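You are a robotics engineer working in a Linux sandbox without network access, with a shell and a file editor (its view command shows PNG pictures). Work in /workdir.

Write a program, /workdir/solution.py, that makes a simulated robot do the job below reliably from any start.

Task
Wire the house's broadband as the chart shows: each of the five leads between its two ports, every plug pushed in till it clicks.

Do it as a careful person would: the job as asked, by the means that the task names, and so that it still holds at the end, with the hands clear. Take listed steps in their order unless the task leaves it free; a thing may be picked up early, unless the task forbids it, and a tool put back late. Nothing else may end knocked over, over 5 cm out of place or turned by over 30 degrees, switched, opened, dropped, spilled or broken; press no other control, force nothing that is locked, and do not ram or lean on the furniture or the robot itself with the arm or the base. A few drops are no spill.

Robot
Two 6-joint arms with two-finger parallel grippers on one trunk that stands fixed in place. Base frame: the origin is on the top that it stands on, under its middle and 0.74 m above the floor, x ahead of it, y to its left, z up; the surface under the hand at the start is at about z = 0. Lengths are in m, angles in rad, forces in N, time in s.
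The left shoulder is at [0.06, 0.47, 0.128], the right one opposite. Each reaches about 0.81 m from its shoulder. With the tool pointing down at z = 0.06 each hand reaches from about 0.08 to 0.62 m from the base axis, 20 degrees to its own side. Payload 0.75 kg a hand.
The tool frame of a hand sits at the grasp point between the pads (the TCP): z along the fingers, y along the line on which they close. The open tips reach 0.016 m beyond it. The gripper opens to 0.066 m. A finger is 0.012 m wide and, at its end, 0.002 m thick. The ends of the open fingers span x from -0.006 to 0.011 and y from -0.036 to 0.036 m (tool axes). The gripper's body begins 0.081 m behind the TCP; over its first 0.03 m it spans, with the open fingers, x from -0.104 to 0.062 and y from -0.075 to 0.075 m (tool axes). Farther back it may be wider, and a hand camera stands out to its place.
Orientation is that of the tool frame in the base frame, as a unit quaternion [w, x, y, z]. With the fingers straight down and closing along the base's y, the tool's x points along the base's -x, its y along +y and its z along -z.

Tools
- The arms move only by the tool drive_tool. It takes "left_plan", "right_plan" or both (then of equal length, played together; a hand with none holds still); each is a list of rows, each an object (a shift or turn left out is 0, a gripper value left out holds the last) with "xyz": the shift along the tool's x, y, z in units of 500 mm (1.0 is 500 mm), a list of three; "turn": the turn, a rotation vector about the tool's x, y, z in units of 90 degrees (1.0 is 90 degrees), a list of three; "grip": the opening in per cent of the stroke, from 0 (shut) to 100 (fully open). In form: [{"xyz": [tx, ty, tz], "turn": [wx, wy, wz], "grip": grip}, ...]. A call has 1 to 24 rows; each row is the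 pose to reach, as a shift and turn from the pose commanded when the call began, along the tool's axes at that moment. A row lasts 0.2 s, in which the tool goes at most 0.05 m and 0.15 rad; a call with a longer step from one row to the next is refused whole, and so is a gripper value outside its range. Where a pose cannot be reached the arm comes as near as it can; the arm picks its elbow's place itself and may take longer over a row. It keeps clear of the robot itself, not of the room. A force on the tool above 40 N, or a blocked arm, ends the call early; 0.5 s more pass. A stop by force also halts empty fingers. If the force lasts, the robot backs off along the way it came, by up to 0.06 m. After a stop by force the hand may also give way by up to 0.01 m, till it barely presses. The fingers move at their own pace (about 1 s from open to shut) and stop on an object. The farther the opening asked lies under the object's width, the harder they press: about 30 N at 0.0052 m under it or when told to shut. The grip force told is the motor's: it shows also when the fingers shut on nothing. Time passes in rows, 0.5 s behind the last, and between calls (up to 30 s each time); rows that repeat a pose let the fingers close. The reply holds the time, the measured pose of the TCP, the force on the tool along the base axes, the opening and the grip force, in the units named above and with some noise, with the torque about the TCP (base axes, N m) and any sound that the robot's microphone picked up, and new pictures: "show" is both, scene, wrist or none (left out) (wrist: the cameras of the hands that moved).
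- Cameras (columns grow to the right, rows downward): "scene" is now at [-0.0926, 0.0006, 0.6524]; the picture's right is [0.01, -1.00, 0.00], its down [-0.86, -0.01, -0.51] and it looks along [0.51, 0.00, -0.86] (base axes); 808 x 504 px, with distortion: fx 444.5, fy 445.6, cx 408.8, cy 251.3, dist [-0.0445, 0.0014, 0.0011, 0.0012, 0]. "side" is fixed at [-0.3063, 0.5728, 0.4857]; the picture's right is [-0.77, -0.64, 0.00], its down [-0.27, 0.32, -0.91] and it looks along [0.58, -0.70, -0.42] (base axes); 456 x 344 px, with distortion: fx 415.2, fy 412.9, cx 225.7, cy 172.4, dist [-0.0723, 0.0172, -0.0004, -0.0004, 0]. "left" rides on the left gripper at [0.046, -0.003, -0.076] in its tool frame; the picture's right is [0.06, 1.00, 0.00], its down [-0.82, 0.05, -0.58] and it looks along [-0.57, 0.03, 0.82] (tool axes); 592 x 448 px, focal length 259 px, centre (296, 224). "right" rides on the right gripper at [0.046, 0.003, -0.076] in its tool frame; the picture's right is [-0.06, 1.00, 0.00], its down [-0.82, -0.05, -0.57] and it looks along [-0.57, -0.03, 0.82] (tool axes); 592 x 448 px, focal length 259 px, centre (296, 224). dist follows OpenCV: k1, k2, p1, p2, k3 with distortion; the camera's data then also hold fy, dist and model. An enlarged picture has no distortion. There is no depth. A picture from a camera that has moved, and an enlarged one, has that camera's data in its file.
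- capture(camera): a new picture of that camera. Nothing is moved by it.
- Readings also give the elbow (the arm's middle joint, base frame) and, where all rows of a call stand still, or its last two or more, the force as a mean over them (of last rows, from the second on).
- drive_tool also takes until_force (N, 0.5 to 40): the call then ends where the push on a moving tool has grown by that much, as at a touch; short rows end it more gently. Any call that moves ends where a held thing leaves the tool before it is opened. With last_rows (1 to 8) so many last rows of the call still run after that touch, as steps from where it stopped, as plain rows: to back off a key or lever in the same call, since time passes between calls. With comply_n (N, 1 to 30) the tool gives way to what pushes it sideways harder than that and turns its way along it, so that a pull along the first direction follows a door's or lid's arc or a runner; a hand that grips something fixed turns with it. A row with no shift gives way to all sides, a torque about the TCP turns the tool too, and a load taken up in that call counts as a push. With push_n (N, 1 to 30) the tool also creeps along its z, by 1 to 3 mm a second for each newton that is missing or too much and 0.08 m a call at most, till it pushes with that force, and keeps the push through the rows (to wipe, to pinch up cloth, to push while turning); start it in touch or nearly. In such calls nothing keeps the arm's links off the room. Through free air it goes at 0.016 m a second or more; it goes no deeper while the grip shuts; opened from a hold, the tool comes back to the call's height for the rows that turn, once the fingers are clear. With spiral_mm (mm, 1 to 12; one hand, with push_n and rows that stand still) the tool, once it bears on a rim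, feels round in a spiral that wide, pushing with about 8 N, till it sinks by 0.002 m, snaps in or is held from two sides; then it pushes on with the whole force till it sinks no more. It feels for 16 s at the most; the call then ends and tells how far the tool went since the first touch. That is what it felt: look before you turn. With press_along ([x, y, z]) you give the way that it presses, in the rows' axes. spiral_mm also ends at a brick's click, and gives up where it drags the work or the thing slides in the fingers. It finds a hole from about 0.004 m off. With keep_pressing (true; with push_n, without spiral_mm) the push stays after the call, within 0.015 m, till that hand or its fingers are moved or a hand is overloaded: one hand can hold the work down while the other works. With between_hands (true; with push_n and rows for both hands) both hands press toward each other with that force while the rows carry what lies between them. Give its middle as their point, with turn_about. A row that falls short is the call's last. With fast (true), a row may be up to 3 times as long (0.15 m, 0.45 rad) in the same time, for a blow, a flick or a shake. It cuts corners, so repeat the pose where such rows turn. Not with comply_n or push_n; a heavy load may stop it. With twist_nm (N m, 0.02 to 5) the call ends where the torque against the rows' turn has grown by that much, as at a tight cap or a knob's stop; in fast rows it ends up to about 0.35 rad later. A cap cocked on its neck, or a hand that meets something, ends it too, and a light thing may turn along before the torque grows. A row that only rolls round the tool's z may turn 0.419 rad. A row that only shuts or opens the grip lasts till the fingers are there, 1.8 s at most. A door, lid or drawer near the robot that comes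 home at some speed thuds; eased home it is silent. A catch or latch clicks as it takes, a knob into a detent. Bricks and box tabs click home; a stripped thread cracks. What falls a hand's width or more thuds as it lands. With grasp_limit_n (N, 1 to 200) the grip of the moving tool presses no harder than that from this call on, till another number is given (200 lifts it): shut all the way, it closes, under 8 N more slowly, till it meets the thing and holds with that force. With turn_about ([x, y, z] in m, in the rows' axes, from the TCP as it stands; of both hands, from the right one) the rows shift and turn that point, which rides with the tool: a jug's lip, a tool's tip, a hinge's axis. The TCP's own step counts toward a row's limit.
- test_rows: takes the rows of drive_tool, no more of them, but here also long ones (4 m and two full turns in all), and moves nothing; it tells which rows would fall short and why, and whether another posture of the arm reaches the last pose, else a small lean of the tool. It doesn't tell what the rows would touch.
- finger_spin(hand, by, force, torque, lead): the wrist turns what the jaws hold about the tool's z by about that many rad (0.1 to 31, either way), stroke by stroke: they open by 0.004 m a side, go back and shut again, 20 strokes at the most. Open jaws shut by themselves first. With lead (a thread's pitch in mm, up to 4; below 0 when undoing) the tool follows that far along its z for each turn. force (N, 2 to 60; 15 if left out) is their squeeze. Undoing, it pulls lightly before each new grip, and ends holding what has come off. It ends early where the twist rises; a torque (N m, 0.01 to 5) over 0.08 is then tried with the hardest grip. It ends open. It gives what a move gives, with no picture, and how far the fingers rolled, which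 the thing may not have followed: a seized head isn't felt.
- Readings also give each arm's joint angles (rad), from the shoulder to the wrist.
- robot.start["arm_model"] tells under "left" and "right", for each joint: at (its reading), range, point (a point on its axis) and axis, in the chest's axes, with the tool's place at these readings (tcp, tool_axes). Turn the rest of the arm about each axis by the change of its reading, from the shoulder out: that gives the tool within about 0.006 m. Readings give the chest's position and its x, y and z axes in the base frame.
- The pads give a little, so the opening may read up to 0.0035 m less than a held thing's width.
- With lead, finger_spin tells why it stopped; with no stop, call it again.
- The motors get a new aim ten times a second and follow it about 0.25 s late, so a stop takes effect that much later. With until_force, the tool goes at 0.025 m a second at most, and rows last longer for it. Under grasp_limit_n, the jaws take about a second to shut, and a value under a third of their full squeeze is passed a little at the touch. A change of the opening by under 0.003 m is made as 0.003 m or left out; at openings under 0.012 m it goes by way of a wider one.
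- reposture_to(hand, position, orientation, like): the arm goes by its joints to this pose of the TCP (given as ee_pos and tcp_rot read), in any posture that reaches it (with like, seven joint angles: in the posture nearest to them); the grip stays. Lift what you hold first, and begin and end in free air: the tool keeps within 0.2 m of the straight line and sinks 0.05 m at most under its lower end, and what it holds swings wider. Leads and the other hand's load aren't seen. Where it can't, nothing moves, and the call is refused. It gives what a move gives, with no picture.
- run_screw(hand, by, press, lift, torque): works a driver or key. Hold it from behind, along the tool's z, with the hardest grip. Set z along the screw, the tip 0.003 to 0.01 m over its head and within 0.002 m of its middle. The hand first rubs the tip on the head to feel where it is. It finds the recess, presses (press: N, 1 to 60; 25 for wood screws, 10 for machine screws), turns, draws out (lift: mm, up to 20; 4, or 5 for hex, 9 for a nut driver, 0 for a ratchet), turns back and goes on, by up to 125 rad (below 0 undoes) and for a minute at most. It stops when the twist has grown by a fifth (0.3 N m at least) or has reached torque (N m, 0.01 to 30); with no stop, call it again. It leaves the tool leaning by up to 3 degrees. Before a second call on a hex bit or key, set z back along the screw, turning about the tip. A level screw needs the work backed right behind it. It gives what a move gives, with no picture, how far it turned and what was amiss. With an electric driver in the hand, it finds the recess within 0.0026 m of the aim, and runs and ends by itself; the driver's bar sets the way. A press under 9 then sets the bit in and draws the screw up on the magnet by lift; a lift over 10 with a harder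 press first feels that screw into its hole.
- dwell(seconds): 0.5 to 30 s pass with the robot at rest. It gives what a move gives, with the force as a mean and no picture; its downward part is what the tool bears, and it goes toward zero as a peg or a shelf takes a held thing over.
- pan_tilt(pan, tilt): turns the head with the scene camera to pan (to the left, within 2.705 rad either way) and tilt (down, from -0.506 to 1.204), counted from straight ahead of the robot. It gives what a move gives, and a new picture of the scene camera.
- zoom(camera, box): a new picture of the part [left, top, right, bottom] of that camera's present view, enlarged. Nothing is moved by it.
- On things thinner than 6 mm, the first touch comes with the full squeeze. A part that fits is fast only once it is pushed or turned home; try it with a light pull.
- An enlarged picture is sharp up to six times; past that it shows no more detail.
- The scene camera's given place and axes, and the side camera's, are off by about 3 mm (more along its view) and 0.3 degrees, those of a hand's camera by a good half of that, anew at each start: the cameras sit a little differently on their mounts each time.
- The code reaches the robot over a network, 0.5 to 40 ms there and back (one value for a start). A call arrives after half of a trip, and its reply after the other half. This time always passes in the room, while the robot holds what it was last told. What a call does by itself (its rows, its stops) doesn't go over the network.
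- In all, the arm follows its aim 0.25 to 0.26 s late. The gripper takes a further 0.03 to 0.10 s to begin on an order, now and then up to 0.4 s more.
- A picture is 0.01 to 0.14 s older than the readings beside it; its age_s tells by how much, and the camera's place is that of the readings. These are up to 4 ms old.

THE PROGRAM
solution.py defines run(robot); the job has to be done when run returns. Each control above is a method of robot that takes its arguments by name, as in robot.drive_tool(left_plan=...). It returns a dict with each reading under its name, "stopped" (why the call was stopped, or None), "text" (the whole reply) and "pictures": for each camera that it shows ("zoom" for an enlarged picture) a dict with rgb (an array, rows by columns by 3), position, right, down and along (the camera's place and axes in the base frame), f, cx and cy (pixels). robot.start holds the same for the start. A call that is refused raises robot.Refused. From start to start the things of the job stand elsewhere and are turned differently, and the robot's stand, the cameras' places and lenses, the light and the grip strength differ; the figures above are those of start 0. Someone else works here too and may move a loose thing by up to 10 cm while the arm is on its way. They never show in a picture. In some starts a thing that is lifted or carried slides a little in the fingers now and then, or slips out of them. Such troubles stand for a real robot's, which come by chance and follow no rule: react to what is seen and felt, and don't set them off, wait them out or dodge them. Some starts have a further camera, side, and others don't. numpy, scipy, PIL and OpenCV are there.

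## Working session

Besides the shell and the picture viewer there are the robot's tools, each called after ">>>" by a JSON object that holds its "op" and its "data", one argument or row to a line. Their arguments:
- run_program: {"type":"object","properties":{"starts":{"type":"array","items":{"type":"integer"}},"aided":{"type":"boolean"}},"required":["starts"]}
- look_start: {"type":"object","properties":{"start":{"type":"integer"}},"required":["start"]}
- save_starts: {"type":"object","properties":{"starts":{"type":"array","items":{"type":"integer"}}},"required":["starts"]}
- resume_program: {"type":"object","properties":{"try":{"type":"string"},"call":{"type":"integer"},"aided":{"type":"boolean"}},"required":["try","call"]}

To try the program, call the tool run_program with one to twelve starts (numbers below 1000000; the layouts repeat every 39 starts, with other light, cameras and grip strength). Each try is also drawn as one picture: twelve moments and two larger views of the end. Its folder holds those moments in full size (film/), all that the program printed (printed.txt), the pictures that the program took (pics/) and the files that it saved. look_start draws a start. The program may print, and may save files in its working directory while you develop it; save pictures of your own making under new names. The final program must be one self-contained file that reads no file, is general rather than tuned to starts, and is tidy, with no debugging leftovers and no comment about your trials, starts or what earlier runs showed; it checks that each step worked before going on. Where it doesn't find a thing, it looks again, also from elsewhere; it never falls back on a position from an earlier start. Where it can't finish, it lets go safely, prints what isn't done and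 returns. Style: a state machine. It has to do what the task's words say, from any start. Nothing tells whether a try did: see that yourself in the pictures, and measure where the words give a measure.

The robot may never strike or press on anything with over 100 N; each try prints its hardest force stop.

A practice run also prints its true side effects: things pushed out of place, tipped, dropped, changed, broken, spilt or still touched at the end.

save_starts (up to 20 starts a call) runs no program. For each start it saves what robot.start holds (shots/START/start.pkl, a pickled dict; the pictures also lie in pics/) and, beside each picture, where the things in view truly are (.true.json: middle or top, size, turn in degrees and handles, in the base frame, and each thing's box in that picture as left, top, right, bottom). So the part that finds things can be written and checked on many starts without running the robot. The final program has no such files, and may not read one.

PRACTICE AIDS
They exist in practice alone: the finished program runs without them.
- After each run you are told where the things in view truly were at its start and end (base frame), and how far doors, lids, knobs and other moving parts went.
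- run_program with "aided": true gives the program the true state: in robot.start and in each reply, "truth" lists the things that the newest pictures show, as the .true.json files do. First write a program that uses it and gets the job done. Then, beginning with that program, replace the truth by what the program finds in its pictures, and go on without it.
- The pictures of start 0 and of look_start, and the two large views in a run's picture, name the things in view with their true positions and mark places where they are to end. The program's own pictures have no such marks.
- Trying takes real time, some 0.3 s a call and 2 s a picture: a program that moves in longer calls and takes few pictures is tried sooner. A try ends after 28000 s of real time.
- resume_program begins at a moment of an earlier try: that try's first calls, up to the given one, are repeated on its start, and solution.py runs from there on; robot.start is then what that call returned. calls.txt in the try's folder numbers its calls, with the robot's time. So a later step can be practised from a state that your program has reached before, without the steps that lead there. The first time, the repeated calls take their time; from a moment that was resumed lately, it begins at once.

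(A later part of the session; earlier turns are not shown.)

```bash
cd /workdir && diff -r dev/src_075 src
```

```text
diff -r dev/src_075/a_geom.py src/a_geom.py
113c113,114
<     def inside(self, pixels, margin=1):
---
>     def margin(self, pixels):
>         """How far places lie inside the picture's rim."""
115c116,119
<         return (u >= margin) & (u <= self.width - 1 - margin) & (v >= margin) & (v <= self.height - 1 - margin)
---
>         return np.minimum(np.minimum(u, self.width - 1 - u), np.minimum(v, self.height - 1 - v))
> 
>     def inside(self, pixels, margin=1):
>         return self.margin(pixels) >= margin
diff -r dev/src_075/d_survey.py src/d_survey.py
7c7
< FEET = np.array([[-0.06, 0], [0.06, 0.47], [0.06, -0.47]])  # where the head's mast and the two arms stand
---
> FEET = [(-0.06, 0), (0.06, 0.47), (0.06, -0.47)]  # where the head's mast and the two arms stand
14c14
<     return norm(np.maximum(points[..., None, :2] - FEET, [0, -np.inf])).min(-1) - FOOT_RADIUS
---
>     return np.min([np.hypot((points[..., 0] - x).clip(0), points[..., 1] - y) for x, y in FEET], 0) - FOOT_RADIUS
48,49c48,49
<         self.places = grid(self.xs, self.ys, [LYING_HEIGHT]).reshape(len(self.xs), len(self.ys), 3)
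<         on_board = move(inv(board), self.places)
---
>         self.places = np.float32(grid(self.xs, self.ys, [LYING_HEIGHT])).reshape(len(self.xs), len(self.ys), 3)
>         on_board = move(np.float32(inv(board)), self.places)
55,58c55
<         margins = []
<         for view in views:
<             pixels = view.pixels(move(inv(view.T), self.places))
<             margins.append(np.minimum(pixels, [view.width - 1, view.height - 1] - pixels).min(2))
---
>         margins = [view.margin(np.float32(view.pixels(move(np.float32(inv(view.T)), self.places)))) for view in views]
diff -r dev/src_075/f_plan.py src/f_plan.py
345a346,353
>     @staticmethod
>     def run_ups(step, tool, held):
>         """The poses within reach, the farthest first, from over which the hand can come down to this one.
>         Without such a run-up, a long piece of cord would buckle and keep the kink."""
>         leg = step.behind * rot((0, 0, step.legs)) @ (tool @ held)[:3, 0]
>         parts, height = ((1.2, 0.85), step.behind + 0.02) if step.errand == "shift" else ((0.6, 0.35), CARRY_HEIGHT)
>         return [T for T in (pose(part * leg) @ tool for part in parts) if step.arm.ease(above(T, height))]
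> 
427c435,436
<             if self.hand_is_clear(tool) and step.arm.ease(tool, above(tool, height)) > 0.3:
---
>             if (self.hand_is_clear(tool) and step.arm.ease(tool, above(tool, height)) > 0.3
>                     and self.run_ups(step, tool, held)):
diff -r dev/src_075/g_job.py src/g_job.py
106a107
>             table = plan.table = None  # its maps are large
183a185,186
>         if step.behind:
>             step.spot = above(step.spot, max(3 * MM - step.spot[2, 3], -5 * MM))
189d191
<         deeper = max(3 * MM - step.spot[2, 3], -5 * MM) if step.behind else 0
192c194
<             target = behind_tool(above(step.spot, deeper) @ step.grasp, distance)
---
>             target = behind_tool(step.spot @ step.grasp, distance)
208,209c210,211
<         if step.behind and arm.width < least and step.spot[2, 3] > 8 * MM:  # the cord lies lower than it seemed
<             step.spot = above(step.spot, -8 * MM)
---
>         if step.behind and arm.width < least and step.spot[2, 3] > -3 * MM:  # the cord lies lower than it seemed
>             step.spot = above(step.spot, -np.clip(step.spot[2, 3], 4 * MM, 8 * MM))
258,262c260,261
<         leg = step.behind * rot((0, 0, step.legs)) @ (tool @ self.held)[:3, 0]
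<         parts, least = ((1.2, 0.9, 0.6), step.behind + 0.02) if step.errand == "shift" else ((0.6,), CARRY_HEIGHT)
<         there = next((T for T in (pose(part * leg) @ tool for part in parts) if arm.ease(above(T, least))), tool)
<         height = self.plan.carry_height(step, here, there) - LYING_HEIGHT
<         trace("lay", tool[:3, 3], height)
---
>         there = (self.plan.run_ups(step, tool, self.held) + [tool])[0]
>         trace("lay", tool[:3, 3], there[:3, 3], self.plan.carry_height(step, here, there))
266c265,266
<         arm.go(*(above(T, height) for T in (here, halfway, there)), above(touching, 0.014), pace=0.018)
---
>         way = [above(T, self.plan.carry_height(step, T, there) - LYING_HEIGHT) for T in (here, halfway, there)]
>         arm.go(*way, above(touching, 0.014), pace=0.018)
```

```bash
cd /workdir && cat src/g_job.py
```

```text
# -------------------------------------------------------------------- the job

HEAD_POSES = [(0, 1.05), (0.3, 1.05), (-0.3, 1.05), (0, 0.85), (0, 1.2)]  # pan and tilt, tried in this order
ENTERED = 4.5 * MM  # a tip that has got so deep is past the port's rim
WIGGLE = 0.12 * MM  # for each newton of push
MOST_ROUNDS = 60


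def righted(T, share):
    """A plug's pose without its roll and with this share of its pitch, turned about the place where it is grasped."""
    pitch = -np.arcsin(T[2, 0])
    pitch *= share * (abs(pitch) > 6 * DEG)
    return flat_pose(*move(T, GRASPED), yaw_of(T)) @ pose(turn=(0, pitch, 0)) @ pose(-GRASPED)


class Job:
    """The state machine. Each state does its part, checks it and gives the next state."""

    def __init__(self, robot):
        self.robot, self.head = robot, Head(robot)
        self.arms = [Arm(robot, "left"), Arm(robot, "right")]
        self.board = self.plan = self.step = self.arm = self.upright = self.held = self.beyond = None
        self.rounds = self.attempts = self.troubles = 0

    def run(self):
        state = self.clear_view
        while state:
            trace("state", state.__name__)
            try:
                state = state()
            except (Trouble, self.robot.Refused) as trouble:
                print(f"{state.__name__}: {trouble}")
                trace("trouble", state.__name__, str(trouble).split(";")[0])
                state = self.after_trouble(state)
        if self.plan is None:
            print("Not done: no lead is wired.")
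            return
        for colour, ports in self.plan.chart.items():
            for port in set(ports) - self.plan.wired:
                print(f"Not done: the {colour} lead is not in {port}.")

    def after_trouble(self, state):
        """The state that follows one that failed."""
        self.troubles += 1
        if self.step is None or self.troubles > 7:
            return None
        return {self.recover: self.let_go, self.lay_down: self.put_back, self.put_back: self.let_go,
                self.let_go: self.withdraw, self.withdraw: self.withdraw}.get(state, self.recover)

    # Getting to know the place

    def clear_view(self):
        for arm in self.arms:
            arm.park()
        return self.find_board

    def find_board(self):
        for pan, tilt in HEAD_POSES:
            self.head.turn(pan, tilt)
            self.board = find_board(self.head.zoom(grid([0.33, 0.53], [-0.42, 0.38], [PORT_HEIGHT])))
            if self.board is not None:
                trace("board", self.board[:3, 3], yaw_of(self.board))
                return self.read_chart
        raise Trouble("the ports were not found")

    def read_chart(self):
        corners = move(self.board, grid([CHART_BEHIND], [-0.36, 0.24], [-0.03, 0.32]))
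        for pan, tilt in HEAD_POSES:
            self.head.turn(pan, tilt - 0.15)
            chart = read_chart(self.head.zoom(corners), self.board)
            if chart:
                self.plan = Planner(self.arms, self.board, chart)
                return self.calibrate
        raise Trouble("the chart could not be read")

    def calibrate(self):
        """Each hand looks at its fingers and at the ports, to learn how it lies beside its readings."""
        spread = np.r_[[8 * MM] * 3, 2 * DEG, 2 * DEG, 3 * DEG]
        for arm in self.arms:
            middle = PORTS["LAN 2"] + 0.01 if arm.sign > 0 else (PORTS["ROOM 2"] + PORTS["ROOM 3"]) / 2
            fingers = arm.find_fingers()
            for back, aside in ((0.12, 0), (0.15, 0.02), (0.10, 0.01)):
                place = self.board @ pose((-back, middle + arm.sign * aside, 0.045), tool_turn(25 * DEG))
                arm.go(place)
                fingers = fingers or arm.find_fingers()
                view, hidden = arm.look(move(self.board, [0, middle, 0]), 1.8)
                fit = sight_ports(view, hidden, arm.camera, self.board, PORTS, spread)
                if fingers and fit.share() > 0.8 and fit.agree.sum() > 200:
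                    break
            else:
                arm.park()
                raise Trouble(f"the {arm.side} hand did not see the ports")
            arm.correct(view, self.board @ inv(fit.T))
            arm.proven = arm.offset, arm.twist
            trace("calibrated", arm.side, np.r_[arm.offset, rotvec(arm.twist)], view=view, fits=[fit])
            arm.park()
        return self.survey

    def survey(self):
        """Looks at the table and the ports, and chooses the next errand."""
        plan, self.step = self.plan, None
        self.rounds, self.troubles = self.rounds + 1, 0
        for pan, tilt in HEAD_POSES:
            self.head.turn(pan, tilt)
            table = plan.table = None  # its maps are large
            table = Survey([self.head.zoom(grid(self.board[0, 3] - [0.42, 0], ys, [0, PORT_HEIGHT]))
                            for ys in ([-0.52, 0.03], [-0.03, 0.52])], self.board)
            for colour, ports in plan.chart.items():
                for port in plan.wired & set(ports):
                    if table.shows_plug(colour, port_pose(self.board, port)) < 0.1:
                        print(f"survey: the {colour} plug has come out of {port}")
                        plan.wired.remove(port)
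            if len(plan.wired) == len(PORTS):
                trace("survey", survey=table)
                return None
            if self.rounds > MOST_ROUNDS:
                raise Trouble("too many tries")
            self.step = plan.next_step(table)
            if self.step:
                self.arm = self.step.arm
                trace("step", self.step.end.colour, self.step.end.port, self.arm.side, self.step.errand + "hook" * bool(self.step.end.hook), self.step.behind)
                return self.hover
        raise Trouble("no loose end of a lead was found within reach")

    # Taking a lead

    def see_spot(self, reach, heights):
        """Looks for what the step takes, within reach of where it is expected, and corrects its pose.
        It may lie higher by these heights, along the line on which the head camera saw it.
        Tells whether a plug's contacts face the hand."""
        arm, step, colour = self.arm, self.step, self.step.end.colour
        seen_ahead = step.behind * (step.behind <= SLEEVE_END)
        expected = ahead(step.spot, seen_ahead)
        view, hidden = arm.look(move(expected, GRASPED), 3.2)
        arm.white = np.median(view.rgb[hidden < 0.5], 0)
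        tones = Tones(view, arm.white, (inv(view.T) @ expected)[2, 3], hidden)
        ray, found = (self.head.view.T - expected)[:3, 3], []
        for height in heights:
            T = inv(view.T) @ pose(ray * height / ray[2]) @ expected
            if step.behind > SLEEVE_END:
                (score, T), contacts = find_cord(tones, T, colour, reach), True
                trace("cord", score, difference(expected, view.T @ T), view=view)
            else:
                score, fit, contacts = find_lying(tones, T, colour, reach)
                trace("plug", score, contacts, fit.share(), difference(expected, view.T @ fit.T), view=view, fits=[fit])
                score, T = ((score + fit.share()) / 2 + 0.2 * contacts) * (fit.share() > 0.5), fit.T
            found.append((score, contacts, view.T @ T))
            if contacts and score > (0.72 if step.behind > SLEEVE_END else 0.95):
                break
        score, contacts, spot = max(found, key=lambda entry: entry[0])
        if score < (0.45 if step.behind > SLEEVE_END else 0.6):
            raise Trouble(f"the {colour} lead is not where it was seen")
        if spot[2, 3] < -3 * MM:
            ray = (view.T - spot)[:3, 3]
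            spot = pose(ray * (CORD_RADIUS - spot[2, 3]) / ray[2]) @ spot
        spots = [righted(ahead(spot, -seen_ahead), share) for share in (1, 0.6, 0.3, 0)]
        fit_for_hand = [T for T in spots if self.plan.hand_is_clear(T @ step.grasp)
                        and arm.ease(T @ step.grasp, behind_tool(T @ step.grasp, HOVER)) > 0.1]
        if not fit_for_hand and norm((spots[-1] - step.spot)[:3, 3]) > 0.012:
            raise Trouble(f"the hand cannot get at the {colour} lead")
        step.spot = (fit_for_hand + spots[-1:])[0]
        return contacts

    def hover(self):
        """Looks at the lead from above. A plug that is the wrong way up is laid anew, for its cord to turn it back."""
        step = self.step
        far = behind_tool(step.spot @ step.grasp, HOVER)
        self.arm.go(above(far, 0.04), far, opening=0.044)
        self.upright = self.see_spot(0.02, [0, 0.015, 0.03, 0.045])
        if not self.upright and step.errand == "wire":
            step.errand = "lay"
            self.plan.overturned[step.end.colour] += 1
            trace("overturned")
        return self.descend

    def descend(self):
        """The fingers go down shut, so that no cord above gets between them, and open just over what they take."""
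        arm, step = self.arm, self.step
        arm.go(behind_tool(step.spot @ step.grasp, HOVER), opening=0.002)
        arm.settle(behind_tool(step.spot @ step.grasp, 0.021), 4 * MM, pace=0.012)
        arm.grip(0.026)
        self.see_spot(0.008, [0])
        if step.behind:
            step.spot = above(step.spot, max(3 * MM - step.spot[2, 3], -5 * MM))
        return self.straddle

    def straddle(self):
        """The open fingers go down on both sides of the lead."""
        arm, step = self.arm, self.step
        opening, halts = (0.015, [(15, 1.6), (4, 5), (0, 9)]) if step.behind else (0.021, [(15, 1.6), (0, 2.2)])
        for distance, tolerance in np.array(halts) * MM:
            target = behind_tool(step.spot @ step.grasp, distance)
            error = arm.settle(target, tolerance, pace=0.004, opening=opening) @ step.spot[:3, :3]
            trace("down", np.r_[error, 0, 0, 0], arm.force)
            if (np.abs(error) > (9 * MM if step.behind else [4 * MM, 3 * MM, 4.5 * MM + distance / 3])).any():
                raise Trouble("the fingers did not get down beside the lead")
            if step.behind and distance < 0.01 and arm.force[2] > FIRM_TOUCH:
                arm.go(arm.tool)
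                break
        return self.grasp

    def grasp(self):
        arm, step = self.arm, self.step
        arm.grip(0)
        trace("width", arm.width)
        least, most = ((0.0015, 0.007 if step.behind == SLEEVE_END else 0.0042) if step.behind else
                       (0.009, 0.0145 if self.upright else 0.018))
        if step.behind and arm.width < least and step.spot[2, 3] > -3 * MM:  # the cord lies lower than it seemed
            step.spot = above(step.spot, -np.clip(step.spot[2, 3], 4 * MM, 8 * MM))
            arm.grip(0.015)
            return self.straddle
        if not least < arm.width < most:
            raise Trouble("the fingers did not close on the lead alone")
        if step.behind and arm.colour_held(step.end.colour) != step.end.colour:
            raise Trouble("the fingers have closed on another lead")
        error = difference(step.spot, arm.tool @ inv(step.grasp))
        self.held = inv(step.grasp) @ pose((-error[0], 0, -error[2]))
        return self.draw_out if step.errand == "draw" else self.lift

    def draw_out(self):
        """Draws the cord along the table, so that its plug slips out from under the other leads."""
        there = self.plan.draw_for(self.step, self.held)[1]
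        self.arm.go(above(self.arm.tool, 0.008), above(there, 0.01), pace=0.01)
        return self.let_go

    def see_held(self, view):
        """Finds anew how the plug sits in the fingers."""
        arm = self.arm
        if arm.width < 0.009:
            raise Trouble("the plug has slipped out of the fingers")
        T = inv(arm.camera) @ self.held
        fit, contacts = find_held(Tones(view, arm.white, T[2, 3]), T)
        trace("held", contacts, fit.share(), difference(inv(self.step.grasp), arm.camera @ fit.T), view=view, fits=[fit])
        if not contacts or fit.share() < 0.7:
            raise Trouble("the plug does not show in the fingers as it should")
        self.held = arm.camera @ fit.T
        ends = move(inv(self.held), FINGER_TIP)[:, 0]
        lean = np.arcsin(self.held[2, 0])
        if ends.max() > -MM or ends.min() < -0.026 or not 12 * DEG < lean < 54 * DEG:
            raise Trouble("the plug has slid too far in the fingers")

    def lift(self):
        arm, step = self.arm, self.step
        drawn = pose(-0.03 * (step.behind > SLEEVE_END) * step.spot[:3, 0]) @ behind_tool(arm.tool, 0.016)
        clear = behind_tool(drawn, CLEAR_BY - 0.016)
        arm.go(drawn, clear, above(clear, max(CARRY_HEIGHT - (clear @ self.held)[2, 3], 0)), pace=0.015)
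        if step.errand != "wire":
            return self.lay_down
        self.see_held(arm.look(move(arm.tool @ self.held, CONTACTS), 3.5)[0])
        return self.carry

    def lower_to(self, tool):
        """Lays the held lead on the table. A plug that hangs from its cord is drawn backward as it comes down."""
        arm, step = self.arm, self.step
        if arm.width < 0.0012:
            raise Trouble("the lead has slipped out of the fingers")
        here = above(arm.tool, tool[2, 3] - arm.tool[2, 3])
        there = (self.plan.run_ups(step, tool, self.held) + [tool])[0]
        trace("lay", tool[:3, 3], there[:3, 3], self.plan.carry_height(step, here, there))
        touching = above(tool, -move(tool, FINGER_TIP)[:, 2].min())
        turn = yaw_of(there @ self.held) - yaw_of(here @ self.held)  # the wrist turns by way of straight ahead
        halfway = pose((here + there)[:3, 3] / 2, rot((0, 0, turn / 2)) @ here[:3, :3])
        way = [above(T, self.plan.carry_height(step, T, there) - LYING_HEIGHT) for T in (here, halfway, there)]
        arm.go(*way, above(touching, 0.014), pace=0.018)
        for gap in (0.01, 0.007) if step.behind else (0.008, 0.004):
            if arm.force[2] < FIRM_TOUCH / 2:
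                arm.go(above(touching, gap), pace=0.004)
        return self.let_go

    def lay_down(self):
        return self.lower_to(self.plan.place_for(self.step, self.held)[1])

    def put_back(self):
        return self.lower_to(self.step.spot @ inv(self.held))

    # Plugging it in

    def tip_error(self):
        """Where the held plug's tip lies in the frame of its port."""
        return difference(port_pose(self.board, self.step.end.port), self.arm.tool @ self.held @ TIP)

    def carry(self):
        arm, port = self.arm, port_pose(self.board, self.step.end.port)
        via = above(ahead(port, -0.035), CARRY_HEIGHT - PORT_HEIGHT) @ inv(self.held @ TIP)
        clear = min(-0.035 - move(inv(port), (arm.tool @ self.held @ TIP)[:3, 3])[0], 0)
        way = [pose(port[:3, 0] * clear) @ arm.tool, via]
        self.attempts = 0
        for lower in (0, 2 * MM, 5 * MM):  # from lower down, more of the port shows past the plug
            arm.go(*way, above(ahead(port, -0.026), -lower) @ inv(self.held @ TIP), pace=0.022)
            if self.sight(4 * MM):
                return self.line_up
            way = []
        raise Trouble(f"{self.step.end.port} is not in sight")

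    def sight(self, spread):
        """Sees the held plug and its port in one picture, and corrects the poses of both; where the plug hides
        the port, the last sight holds. Tells whether the port showed well."""
        arm, port = self.arm, self.step.end.port
        view, hidden = arm.look(move(arm.tool @ self.held, CONTACTS + [0, 0, 0.004]), 3.5)
        self.see_held(view)
        hidden = np.maximum(hidden, plug_mask(view, inv(arm.camera) @ self.held))
        fit = sight_ports(view, hidden, arm.camera, self.board, [port], np.r_[[spread] * 3, [spread / 0.25] * 3])
        points = fit.agree.sum() * (fit.share() > 0.8)
        if points >= 16:
            arm.correct(view, self.board @ inv(fit.T))
        trace("sight", fit.agree.sum(), fit.share(), self.tip_error(), view=view, fits=[fit])
        return points >= 24

    def line_up(self):
        """Brings the tip up to the port. What it is off by at each halt is allowed for at the next."""
        arm, port = self.arm, port_pose(self.board, self.step.end.port)
        self.attempts += 1
        self.beyond = np.zeros(6)
        for gap in (0.009, 0.003):
            arm.go(stepped(ahead(port, -gap), self.beyond) @ inv(self.held @ TIP), pace=gap / 3 + MM)
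            error = self.tip_error() * [0, 1, 1, 1, 1, 1]
            trace("at" if gap > 0.005 else "try", self.tip_error())
            self.beyond -= 0.6 * error.clip(-1.5 * MM, 1.5 * MM)
            if gap > 0.005:
                self.sight(1.2 * MM)
        return self.enter if np.abs(error[:3]).max() < 2 * MM and np.abs(error[3:]).max() < 2 * DEG else self.back_off

    def press(self, advance, force, wiggle=0.0):
        """Aims the tip this much deeper into the port and presses; a wiggle frees it from the port's walls."""
        port, tip = port_pose(self.board, self.step.end.port), self.held @ TIP
        middle = stepped(ahead(port, max(self.tip_error()[0] + advance, 1.5 * MM)), self.beyond)
        around = [middle @ pose((0, -self.arm.sign * wiggle * np.sin(angle), 0.6 * wiggle * np.cos(angle)))
                  for angle in np.arange(0, 360, 45) * DEG if wiggle]
        self.arm.press([T @ inv(tip) for T in around + [middle]], tip[:3, 3], force * port[:3, 0])

    def enter(self):
        """Slides the tip into the port, with a light push once it is there."""
        self.arm.clicked = False
        for force, wiggle in ((0, 0), (2, 0), (4.5, 0), (7, 0), (6, 1.5 * MM), (8, 2.5 * MM)):
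            self.press(2.5 * MM, force, wiggle)
            trace("in", force, self.tip_error(), self.arm.force)
            if self.tip_error()[0] > ENTERED:
                return self.push_home
        return self.back_off

    def push_home(self):
        """Pushes harder and harder till the plug clicks, unless the fingers slide off it or up to the board."""
        arm = self.arm
        self.press(3 * MM, 8)
        with suppress(Stopped):
            for advance, force in itertools.product((MM, 2.5 * MM), (12, 15, 18, 21, 24, 27)):
                gap = -move(inv(self.board) @ arm.tool, FINGER_TIP)[:, 0].max()
                if arm.clicked or self.tip_error()[0] < ENTERED or arm.width < 0.009 or gap < 1.5 * MM:
                    break
                self.press(advance, force, force * WIGGLE)
                trace("push", force, self.tip_error(), arm.force, arm.aim_lost, arm.clicked, gap)
        arm.relax()
        trace("relaxed", self.tip_error(), arm.force, arm.clicked)
        return self.seated if arm.clicked else self.back_off

    def back_off(self):
        """Draws the plug out for another try. One that bears the pull has latched after all."""
        arm, inward = self.arm, self.board[:3, 0]
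        for force in (1, 2, 3, 4, 5, 7, 9):
            if self.tip_error()[0] > ENTERED:
                self.press(-2 * MM, -force, 1.5 * MM)
                trace("pull", force, self.tip_error(), arm.force)
        if self.tip_error()[0] > ENTERED:
            arm.relax()
            print(f"back_off: the plug is fast in {self.step.end.port}, but no click was heard")
            return self.seated
        arm.go(pose(inward * (-0.022 - self.tip_error()[0])) @ arm.tool, pace=0.004)
        trace("back", self.tip_error())
        if self.attempts == 4:
            raise Trouble(f"the plug did not go into {self.step.end.port}")
        self.sight(1.5 * MM)
        return self.line_up

    def seated(self):
        self.plan.wired.add(self.step.end.port)
        self.plan.overturned[self.step.end.colour] = 0
        self.arm.proven = self.arm.offset, self.arm.twist
        return self.let_go

    # Getting clear

    def let_go(self):
        self.arm.grip(0.021)
        self.held = None
        return self.withdraw

    def withdraw(self):
        """The hand rises toward the board, so that a cord which has caught on a finger goes slack and drops off."""
        arm = self.arm
        outward = (arm.tool[:3, 3] - arm.chain.points[1]) * [1, 1, 0]
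        up = pose(unit(outward) * max(0.23 - norm(outward), 0)) @ above(arm.tool, max(0.09 - arm.tool[2, 3], 0))
        room = max(-0.06 - move(inv(self.board), up[:3, 3])[0], 0)
        tops = [above(pose(part * room * self.board[:3, 0]) @ up, max(height - up[2, 3], 0))
                for height in (0.19, 0.14) for part in (0.6, 0.3, 0)]
        arm.go(up, next((top for top in tops if arm.ease(top)), up), pace=0.015)
        arm.park()
        return self.survey

    def recover(self):
        """After a step that failed: empty fingers go back the way they came; a held lead is to be laid down."""
        arm = self.arm
        arm.offset, arm.twist = arm.proven
        arm.relax()
        if self.held is None or arm.width < 0.0012:
            arm.grip(0.021)
            arm.go(behind_tool(arm.tool, np.clip(0.07 - arm.tool[2, 3], 0, CLEAR_BY)), pace=0.01)
            return self.let_go
        back = min(-0.06 - move(inv(self.board), (arm.tool @ self.held)[:3, 3])[0], 0)
        arm.go(pose(self.board[:3, 0] * back) @ arm.tool, pace=0.01)
        return self.lay_down


def run(robot):
    Job(robot).run()
```

```bash
cd /workdir && cat src/f_plan.py
```

```text
# ---------------------------------------------------- choosing what to do next

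LEANS = np.array([30, 25, 35, 20, 40, 45]) * DEG  # of a hand that brings a plug to its port
STEEP_LEANS = np.array([10, 0]) * DEG
SLEEVE_END = 0.03  # how far behind a plug its cord can first be taken
HANGING = 0.11     # taken so far behind its plug, a leg hangs free and untwists
BEND = 48          # at this point of its course, a lead has the middle of the bend that it keeps by itself
CLEAR_BY = 0.052   # how far the hand comes and goes along its fingers, so as to pass the plugs in the ports
HOVER = 0.072      # from how far back along its fingers it first looks at what it is to take
NEAREST = 0.03     # how far before the robot's middle a lead has to lie to be taken
CARRY_HEIGHT = 0.088


def grasp_pose(lean):
    """The tool in a plug's frame, with the finger ends just above the table and behind the boot's front."""
    corners = FINGER_TIP @ tool_turn(lean).T
    return pose((-6.7 * MM - corners[:, 0].max(), 0, -4.8 * MM - corners[:, 2].min()), tool_turn(lean))


def ahead(T, distance):
    return T @ pose((distance, 0, 0))


@dataclass
class Hook:
    """Where a lead's end runs over a leg of another lead and then under it, like a link of a chain,
    or lies across its own other leg."""
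    colour: str        # of that leg
    leg: np.ndarray    # a frame along that leg
    side: int          # the side of the leg on which the end would lie free
    pivot: np.ndarray  # about which place the end is to swing


@dataclass
class End:
    """A loose end of a lead."""
    colour: str
    port: str
    plug: np.ndarray    # its pose, if it shows
    course: np.ndarray  # the cord, from the plug on
    cost: float
    under: dict = None  # for each other lead: the points of the course at which that one lies on top
    hook: Hook = None

    def spot_at(self, k):
        """A frame like a plug's at this point of the course."""
        return flat_pose(*self.course[k], CORD_RADIUS, heading(self.course[k - 1] - self.course[k + 3]))

    def covered(self):
        """The points of the course at which any other lead lies on top."""
        return np.array(sorted(itertools.chain(*self.under.values())), int)


@dataclass
class Step:
    """One errand: an arm takes a lead's end, to wire it, lay it elsewhere or draw it out from under others,
    or takes its bend, to shift the whole lead or turn it over."""
    errand: str
    end: End
    spot: np.ndarray  # what the fingers take: the plug's frame, or a like one on its cord
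    behind: float     # how far behind the plug that is
    cost: float = 0
    legs: float = 0   # for a whole lead: the heading, in the spot's frame, in which its legs are to be laid
    arm: Arm = None
    grasp: np.ndarray = None


class Planner:
    """Weighs the errands that the table offers."""

    def __init__(self, arms, board, chart):
        self.arms, self.board, self.chart = arms, board, chart
        self.table, self.ends, self.leads, self.wired = None, [], {}, set()
        self.tried = []                            # the port and the spot of each errand so far
        self.overturned = dict.fromkeys(chart, 0)  # how often a lead's plugs were found the wrong way up

    def next_step(self, table):
        self.table = table
        self.leads = {colour: table.hanging(colour) if self.begun(colour) else table.maps[colour]
                      for colour in self.chart}
        self.ends = [end for colour in self.chart for end in self.loose_ends(colour)]
        self.find_crossings()
        turns = self.order_costs()
        hooked = {colour for end in self.ends if end.hook for colour in (end.colour, end.hook.colour)}
        steps = [step for end in self.ends for step in self.steps_for(
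            end, 8 if end.hook else end.cost + turns.get(end.colour, 0) + 20 * (end.colour in hooked))]
        steps.sort(key=lambda step: step.cost)
        trace("survey", survey=table, steps=steps)
        best = None
        for step in steps:
            if best and step.cost >= best.cost:
                break
            for way in self.ways_to_grasp(step):
                if way.errand != "wire":
                    way.cost += (self.draw_for if way.errand == "draw" else self.place_for)(way, inv(way.grasp))[0]
                trace("way", way=way)
                if way.cost < (best.cost if best else np.inf):
                    best = way
        if best:
            self.tried.append((best.end.port, best.spot[:2, 3].copy()))
            self.overturned[best.end.colour] *= best.behind < HANGING
        return best

    def on_board(self, points):
        return move(inv(self.board), points)

    def lying(self, x, y, yaw):
        """The pose of a plug on the table, from its place and heading in the board's frame."""
        return self.board @ flat_pose(x, y, LYING_HEIGHT - PORT_HEIGHT, yaw)

    def begun(self, colour):
        return bool(self.wired & set(self.chart[colour]))

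    def other_port(self, end):
        return next(name for name in self.chart[end.colour] if name != end.port)

    # How the leads lie

    def course_from(self, colour, port):
        return self.table.follow(colour, port_pose(self.board, port)[:3, 3], yaw_of(self.board) + np.pi)

    def loose_plugs(self, colour):
        return [plug for plug in self.table.plugs[colour] if plug.score > (0.7 if colour == "grey" else 0.6)
                and self.table.at(self.table.open, move(plug.T, BOOT.mean(0))) > 0.5][:2]

    def lies_overturned(self, colour):
        """Whether a whole lead lies the wrong way up."""
        signs = [plug.overturned for plug in self.loose_plugs(colour)] + [True] * (self.overturned[colour] > 1)
        return not self.begun(colour) and len(signs) > 1 and all(signs)

    def lying_on(self, colour):
        """The other leads that lie on this one, each with a point of its course at which it does."""
        return [(other, k) for end in self.ends if end.colour == colour
                for other, points in end.under.items() if other != colour for k in points]

    def caught_at(self, end):
        """The points at which a lead lies under a wired one so near its bend that, once begun, it stays there."""
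        return [k for other, points in end.under.items() for k in points
                if self.begun(other) and not self.begun(end.colour) and abs(k - BEND) < BEND / 2]

    def loose_ends(self, colour):
        ports = self.chart[colour]
        free = [port for port in ports if port not in self.wired]
        plugs = [plug.T for plug in self.loose_plugs(colour)][:len(free)]
        ends = [(plug, self.table.follow(colour, plug[:3, 3], yaw_of(plug) + np.pi)) for plug in plugs]
        if len(free) == 1:
            ends.append((None, self.course_from(colour, ports[1 - ports.index(free[0])])[::-1]))
        elif free and len(plugs) < 2:
            course = ends[0][1] if ends else self.table.whole_course(colour)
            ends += [(None, course[::-1]), (None, course)][:2 - len(plugs)]
        for k, (plug, course) in enumerate(ends):
            if len(free) == 1:
                yield End(colour, free[0], plug, course, 4 * (plug is None))
            elif len(course) > 8:
                # A lead is best begun with the plug that draws its loop open, which leaves the other one in the clear.
                end = flat_pose(*course[0], 0, heading(course[0] - course[8]))
                rest = ends[1 - k][1][:1] if len(plugs) == 2 else course
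                bend = np.diff(np.unwrap(heading(np.diff(course, axis=0).T))).sum()
                crossed = abs(bend) > np.pi or self.table.own_crossing(course)
                outward = np.sign(bend if crossed else (course[0] - rest.mean(0)) @ end[:2, 1])
                port = ports[int(outward < 0)]
                opening = outward * (PORTS[port] - self.on_board(end[:3, 3])[1])
                short = (PORTS[ports[0]] - PORTS[ports[1]] - 0.07) / 2 - opening
                cost = 4 * (plug is None) + np.clip(short, 0, 0.03) / 0.02 + np.clip(-opening, 0, 0.12) / 0.02
                # On its tether, the other plug has to come within reach of an arm that gets to its port.
                farthest = self.lying(-0.1, PORTS[port] - outward * 0.255, -outward * 0.85)
                cost += 4 * (not self.handy(self.takers(ports[int(outward > 0)]), [farthest]))
                yield End(colour, port, plug, course, cost)

    def find_crossings(self):
        """Notes where each end lies under other leads, and which ends are hooked through one another."""
        cords = {colour: np.vstack([np.ones((1, 2))] + [end.course for end in self.ends if end.colour == colour]
                                   + [self.course_from(colour, port) for port in self.wired & set(ports)])
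                 for colour, ports in self.chart.items()}
        for end in self.ends:
            end.under = {other: [k for k in self.table.hidden_by(other, end.colour, end.course)
                                 if norm(cords[other] - end.course[k]).min() < 9 * MM] for other in cords}
        loose = [end for end in self.ends if not self.begun(end.colour)]
        for end, other in itertools.permutations(loose, 2):
            under, crossed = (min(ks, default=0) for ks in (end.under[other.colour], other.under[end.colour]))
            over = norm(end.course[:under + 1] - other.course[crossed])
            straight = all(norm(course[k] - course[0]) > 0.8 * k * CORD_STEP
                           for course, k in ((end.course, under), (other.course, crossed)))
            if straight and over.min() < 9 * MM and over.argmin() < under - 2:
                leg = flat_pose(*other.course[0], LYING_HEIGHT, heading(other.course[0] - other.course[crossed]))
                side = -np.sign((end.course[0] - other.course[0]) @ leg[:2, 1])
                end.hook = Hook(other.colour, leg, side, end.course[under])
        for end in loose:
            course, (over, under) = end.course, self.table.own_crossing(end.course) or (0, 0)
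            if under < over:
                end.under[end.colour] = [under]
            elif over < under:
                leg = flat_pose(*course[-1], LYING_HEIGHT, heading(course[-1] - course[under - 4]))
                side = -np.sign((course[0] - course[under]) @ leg[:2, 1])
                end.hook = Hook(end.colour, leg, side, course[(over + under) // 2])

    # The order of the leads

    def hindrance(self, first, later):
        """How much a lead, hanging from its two ports, will be in the way of one that is wired after it."""
        left, right = (PORTS[name] for name in self.chart[first])
        half, along = (left - right) / 2, np.linspace(-1, 1, 101)
        loop = np.c_[-0.034 - (0.215 - 0.42 * half) * (1 - np.abs(along) ** (0.24 / half)), right + half * (1 + along)]
        left, right = (PORTS[name] for name in self.chart[later])
        cost = any(right < PORTS[name] < left for name in self.chart[first]) * (0.093 / (left - right)) ** 2
        cost += 3 * any(end.under[later] for end in self.ends if end.colour == first)
        for end in self.ends:
            if end.colour == later and end.plug is not None:
                x, y, _ = self.on_board(move(end.plug, GRASPED))
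                inside = x > np.interp(y, loop[:, 1], loop[:, 0])
                cost += np.exp(-(norm(loop - (x, y)).min() / 0.035) ** 2) + 0.3 * inside
        return cost

    def order_costs(self):
        """For each lead that is not begun: the cost of beginning it next. Begun ones are to be finished first."""
        waiting = [colour for colour in self.chart if not self.begun(colour)]
        pairs = {pair: self.hindrance(*pair) for pair in itertools.permutations(waiting, 2)}
        totals = {order: sum(pairs[pair] for pair in itertools.combinations(order, 2))
                  for order in itertools.permutations(waiting)}
        return {colour: 22 + 5 * (min(totals[order] for order in totals if order[0] == colour) - min(totals.values()))
                for colour in waiting}

    # Where to take a lead

    def shifts_for(self, end, cost):
        """The steps that lift a lead by its bend and lay it anew, if it lies overturned or caught."""
        course, overturned, steps = end.course, self.lies_overturned(end.colour), []
        if overturned or self.caught_at(end):
            for k in range(BEND - (13 if overturned else 4), min(BEND + 3, len(course) - 4), 3):
                spot = end.spot_at(k)
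                step = Step("shift", end, spot, k * CORD_STEP, (6 if overturned else cost) + abs(k + 2 - BEND) / 2)
                step.legs = heading((course.mean(0) - course[k]) @ spot[:2, :2]) * (-1 if overturned else 1)
                for other in dict(self.lying_on(end.colour)):  # it would be lifted too, if loose or round the hand
                    around = self.crossings(self.leads[other], spot, pose(-0.2 * self.board[:3, 0]) @ spot)
                    step.cost += 12 * around if self.begun(other) else 25
                steps.append(step)
        return steps

    def steps_for(self, end, cost):
        course, covered, overturned, steps = end.course, end.covered(), self.overturned[end.colour] > 1, []
        if end.plug is not None:
            steps += [Step("wire", end, end.plug, 0, 30 * bool(end.hook)), Step("lay", end, end.plug, 0, 1.5),
                      Step("lay", end, ahead(end.plug, -SLEEVE_END), SLEEVE_END, 1.7)]
        for k in range(9, min(46, len(course) - 4), 2):
            spot = end.spot_at(k)
            steps.append(Step("draw", end, spot, k * CORD_STEP, 3 + k / 20) if (covered < k).any() else
                         Step("lay", end, spot, k * CORD_STEP, 1.5 + (k / (14 if self.begun(end.colour) else 10)) ** 2))
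        for step in steps:
            caught = [k for k in self.caught_at(end) if step.errand == "lay" or k > BEND - 4]
            step.cost += cost + 12 * (overturned and step.behind < HANGING)
            if step.errand != "draw" and (caught or end.under[end.colour] or self.lies_overturned(end.colour)):
                step.cost += 10
        high, low = self.other_leads(end.colour, False), self.other_leads(end.colour, True)
        weights = self.table.at(self.table.low, course[covered]) if len(covered) else 0
        # A loose lead that lies on top would be dragged along, and is better taken away first.
        dragged = min((min(points) for colour, points in end.under.items() if points and not self.begun(colour)),
                      default=np.inf)
        steps = [step for step in steps + self.shifts_for(end, cost) if step.spot[0, 3] > NEAREST]
        for step in steps:
            step.cost += 25 * (dragged * CORD_STEP < step.behind + 0.05)
            # A cord that lies across just behind the fingers would be lifted too.
            beyond = covered * CORD_STEP - step.behind
            lifted = (weights * (beyond >= 0) * (2 - beyond / 0.04).clip(0, 1)).max(initial=0)
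            step.cost += 8 * lifted * (step.errand != "draw")
            step.cost += 10 * self.crowding(high if step.behind else low, step.spot)
            step.cost += sum(0.5 + 4 * (norm(at - step.spot[:2, 3]) < 12 * MM)
                             for name, at in self.tried if name == end.port)
        return steps

    def other_leads(self, colour, lying):
        """A map of the other leads; if lying, the cords that hang high from their ports count for little."""
        return np.max([lead * (self.table.low if lying and self.begun(other) else 1)
                       for other, lead in self.leads.items() if other != colour], 0).astype(np.float32)

    def crowding(self, others, spot, margin=0):
        """About how many cords lie where the fingers would come down on this spot."""
        points = grid(np.arange(-20 - margin, 2 + margin), np.arange(-14 - margin, 15 + margin), [0]) * MM
        return float(self.table.at(others, move(spot, points)).mean() / 0.2)

    def crossings(self, others, start, end):
        """About how many cords lie across the straight way between two poses."""
        points = np.linspace(start[:3, 3], end[:3, 3], int(norm((end - start)[:2, 3]) / MM) + 1)
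        return float(self.table.at(others, points).sum() / 7)

    def hand_is_clear(self, tool):
        """Whether the hand, on its way down to this pose, keeps off the table, the board and the plugs in it."""
        x, y, z = self.on_board(np.vstack([move(behind_tool(tool, back), HAND) for back in (0, 0.015, 0.03)])).T
        hit = (y > BOARD_ENDS[0]) & (y < BOARD_ENDS[1]) & np.where(z < -0.033, x > -0.023, (x > -0.004) & (z < 0.036))
        for port in self.wired:
            hit |= (x > -0.038) & (np.abs(z) < 0.01) & (np.abs(y - PORTS[port]) < 0.01)
        return not hit.any() and move(tool, BODY)[:, 2].min() > 0.01

    def port_ease(self, arm, port, grasp):
        seat = port_pose(self.board, port)
        return arm.ease(seat @ grasp, ahead(seat, -0.05) @ grasp)

    def takers(self, port):
        """The arms and grasps with which a plug is easily brought to this port."""
        return [(arm, grasp) for arm in self.arms for grasp in map(grasp_pose, LEANS[[0, 3, 4]])
                if self.port_ease(arm, port, grasp) > 0.3]

    @staticmethod
    def handy(takers, rests):
        """Whether one of the takers reaches a plug in all of these poses, with a little to spare."""
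        return any(arm.ease(*(pose((0.012, -0.016 * arm.sign, 0)) @ rest @ grasp for rest in rests),
                            *(behind_tool(rest @ grasp, HOVER + 0.01) for rest in rests)) > 0.35
                   for arm, grasp in takers)

    def ways_to_grasp(self, step):
        """The step as each arm would do it, with the lean that suits it best. The less handy arm costs more."""
        choices, ways, port = [], [], step.end.port
        leans = {"wire": LEANS, "shift": STEEP_LEANS}.get(step.errand, np.r_[LEANS, STEEP_LEANS])
        for arm, (rank, lean) in itertools.product(self.arms, enumerate(leans)):
            grasp = grasp_pose(lean)
            tool = step.spot @ grasp
            ease = self.hand_is_clear(tool) and arm.ease(tool, behind_tool(tool, CLEAR_BY))
            if step.errand == "wire" and ease:
                ease = min(ease, self.port_ease(arm, port, grasp))
            far = behind_tool(tool, HOVER)
            if ease > 0.3 and arm.ease(far, above(far, 0.04)):
                lever = abs(port_pose(self.board, port)[1, 3] - arm.chain.points[0][1])
                choices.append((1 - ease + 0.05 * rank + lever, arm, grasp))
        for _, arm, grasp in sorted(choices, key=lambda choice: choice[0]):
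            if all(way.arm is not arm for way in ways):
                ways.append(replace(step, cost=step.cost + 3 * len(ways), arm=arm, grasp=grasp))
        return ways

    # Where to bring a lead

    def slack(self, step, point):
        """How much cord is to spare between a lead's wired end and the fingers at this point."""
        other = self.other_port(step.end)
        used = norm(port_pose(self.board, other)[:3, 3] - point) if other in self.wired else 0
        return LEAD_LENGTH - step.behind - used

    def carry_height(self, step, *tools):
        """The height at which the step's plug hangs free, as far as the arm and the cord allow it over these poses."""
        for height in np.arange(step.behind + 0.04, CARRY_HEIGHT, -0.01):
            raised = [above(tool, height) for tool in tools]
            if step.arm.ease(*raised) and all(self.slack(step, tool[:3, 3]) > 0.07 for tool in raised):
                return height
        return CARRY_HEIGHT

    @staticmethod
    def run_ups(step, tool, held):
        """The poses within reach, the farthest first, from over which the hand can come down to this one.
        Without such a run-up, a long piece of cord would buckle and keep the kink."""
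        leg = step.behind * rot((0, 0, step.legs)) @ (tool @ held)[:3, 0]
        parts, height = ((1.2, 0.85), step.behind + 0.02) if step.errand == "shift" else ((0.6, 0.35), CARRY_HEIGHT)
        return [T for T in (pose(part * leg) @ tool for part in parts) if step.arm.ease(above(T, height))]

    def draw_for(self, step, held):
        """Where to draw a cord along the table for its plug to come out from under other leads.
        Gives the cost and the tool's pose there."""
        covered, others = step.end.covered(), self.other_leads(step.end.colour, False)
        last = covered[covered * CORD_STEP < step.behind].max()
        pivot, best = step.end.course[last], (np.inf, step.spot @ inv(held))
        for turn, length in grid(np.arange(-60, 61, 30) * DEG, np.arange(0.04, 0.21, 0.04)):
            there = ahead(step.spot @ pose(turn=(0, 0, turn)), -length)
            drawn = norm(there[:2, 3] - pivot) - (step.behind - last * CORD_STEP)
            cost = abs(last * CORD_STEP + 0.05 - drawn) / 0.04 + abs(turn)
            cost += 2 * self.crossings(others, step.spot, there)
            tool = there @ inv(held)
            if (drawn > 0.02 and cost < best[0] and self.slack(step, there[:3, 3]) > 0.05
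                    and step.arm.ease(tool, above(tool, 0.09)) > 0.2):
                best = cost, tool
        return best

    def places_to_unhook(self, step, others):
        """Places across the leg of the other lead, from where the plug's cord passes under that lead only."""
        leg, side, pivot = step.end.hook.leg, step.end.hook.side, step.end.hook.pivot
        for x, y in grid(np.arange(-0.16, 0.13, 0.01), side * np.array([0.028, 0.036, 0.044])):
            at = move(leg, (x, y, 0))
            place = flat_pose(*at, heading(unit(at[:2] - pivot) + leg[:2, 0]))
            if self.on_board(at)[0] < -0.07 and (at[:2] - pivot) @ leg[:2, 0] > 0.03:
                drawn = norm(at[:2] - pivot) - norm(step.end.course[0] - pivot)
                yield abs(drawn) / 0.03 + 5 * self.crowding(others, place, 8), [place]

    def places_to_shift(self, step, others):
        """Places with room for a whole lead."""
        room = grid(np.arange(-0.26, 0.05, 0.015), np.arange(-0.06, 0.07, 0.015), [0])
        taken_up = blur(60 * others + 40 * ~(self.table.open & (self.table.before > 0.035)), 8)
        for x, y, yaw in grid(np.arange(0.1, 0.42, 0.03), np.arange(-0.42, 0.43, 0.03), np.arange(-75, 76, 15) * DEG):
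            place = flat_pose(x, y, LYING_HEIGHT, yaw)
            if ahead(place, -step.behind)[0, 3] > NEAREST:
                cost = self.table.at(taken_up, move(place, room)).mean()
                yield cost + 3 * yaw ** 2 + norm(step.end.course[0] - (x, y)) / 0.2, [place]

    def places_by_port(self, step, others):
        """Clear places before the board: for each its cost, and how the plug may come to lie there."""
        end, other = step.end, self.other_port(step.end)
        outward, tied = np.sign(PORTS[end.port] - PORTS[other]), other in self.wired
        now = self.on_board(ahead(step.spot, step.behind)[:3, 3])[:2]
        middle = self.on_board([*end.course[:43][-1], 0])[:2]
        near = BEND + 6 if tied else 36
        pivots = [self.on_board([*end.course[k], 0])[:2] for k in end.covered()[:1] if k < near]
        over = [self.leads[colour] for colour, points in end.under.items() if min(points, default=near) < near]
        bend = end.course[:BEND + 1][-1]
        leg = flat_pose(*bend, 0, heading(step.spot[:2, 3] - bend))
        for x, y in grid(-np.arange(0.085, 0.31, 0.015), PORTS[end.port] + np.arange(-0.27, 0.28, 0.015)):
            span = outward * (y - PORTS[other])
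            # Once it is let go, the springy cord turns the plug outward by about this angle.
            sprung = min(max(tied * (2.4 * span - 5.2 * x - 0.37), outward * heading((x, y) - middle) - 0.14), 1.2)
            place = self.lying(x, y, 0.7 * outward * sprung)
            taken = ahead(place, -step.behind)
            if taken[0, 3] < NEAREST or from_robot(taken[:3, 3]) < 0.6 * step.behind:
                continue
            if tied and (span < 0.06 or np.hypot(x, span) > 0.35 or self.slack(step, taken[:3, 3]) < 0.08):
                continue
            cost = 5 * self.crowding(others, ahead(place, 0.005), 12)
            cost += norm(now - (x, y)) / 0.2 + abs(y - PORTS[end.port]) / 0.4
            cost += 0.4 * self.crossings(others, step.spot, taken)
            cost += 0.8 * self.crossings(others, place, ahead(taken, -0.08))
            cost += sum(norm(at - place[:2, 3]) < 0.03 for name, at in self.tried if name == end.port)
            cost += max(np.hypot(x, span) - 0.29, 0) / 0.01 if tied else max(outward * (now[1] - y), 0) / 0.04
            cost += 4 * sum(self.crossings(lead, step.spot, taken) for lead in over)  # it would wind round these
            cost += sum(max(0.08 - ((x, y) - pivot) @ unit(now - pivot), 0) / 0.01 for pivot in pivots)
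            along, aside, _ = move(inv(leg), taken[:3, 3])  # brought back past its bend, the leg would fold
            cost += max(0.07 - 0.3 * step.behind - np.hypot(max(along, 0), aside / 2), 0) / 0.005
            yield cost, [place, place @ pose(turn=(0, 0, outward * (0.3 * sprung + 0.15)))]

    def place_for(self, step, held):
        """A place for the step's plug, if possible one from where an arm can take it to its port.
        Gives its cost and the tool's pose there; where there is none, the pose where it was taken."""
        places, makeshift = ((self.places_to_shift, 2) if step.errand == "shift" else
                             (self.places_to_unhook, 0) if step.end.hook else (self.places_by_port, 12))
        height = step.behind + 0.03 if step.errand == "shift" else CARRY_HEIGHT
        takers, best = self.takers(step.end.port), (np.inf, step.spot @ inv(held))
        for cost, rests in sorted(places(step, self.other_leads(step.end.colour, False)), key=lambda entry: entry[0]):
            if cost >= best[0]:
                break
            tool = ahead(rests[0], -step.behind) @ pose(turn=(0, 0, -step.legs)) @ inv(held)
            if (self.hand_is_clear(tool) and step.arm.ease(tool, above(tool, height)) > 0.3
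                    and self.run_ups(step, tool, held)):
                best = min(best, (cost + makeshift * (not self.handy(takers, rests)), tool), key=lambda entry: entry[0])
        return best
```

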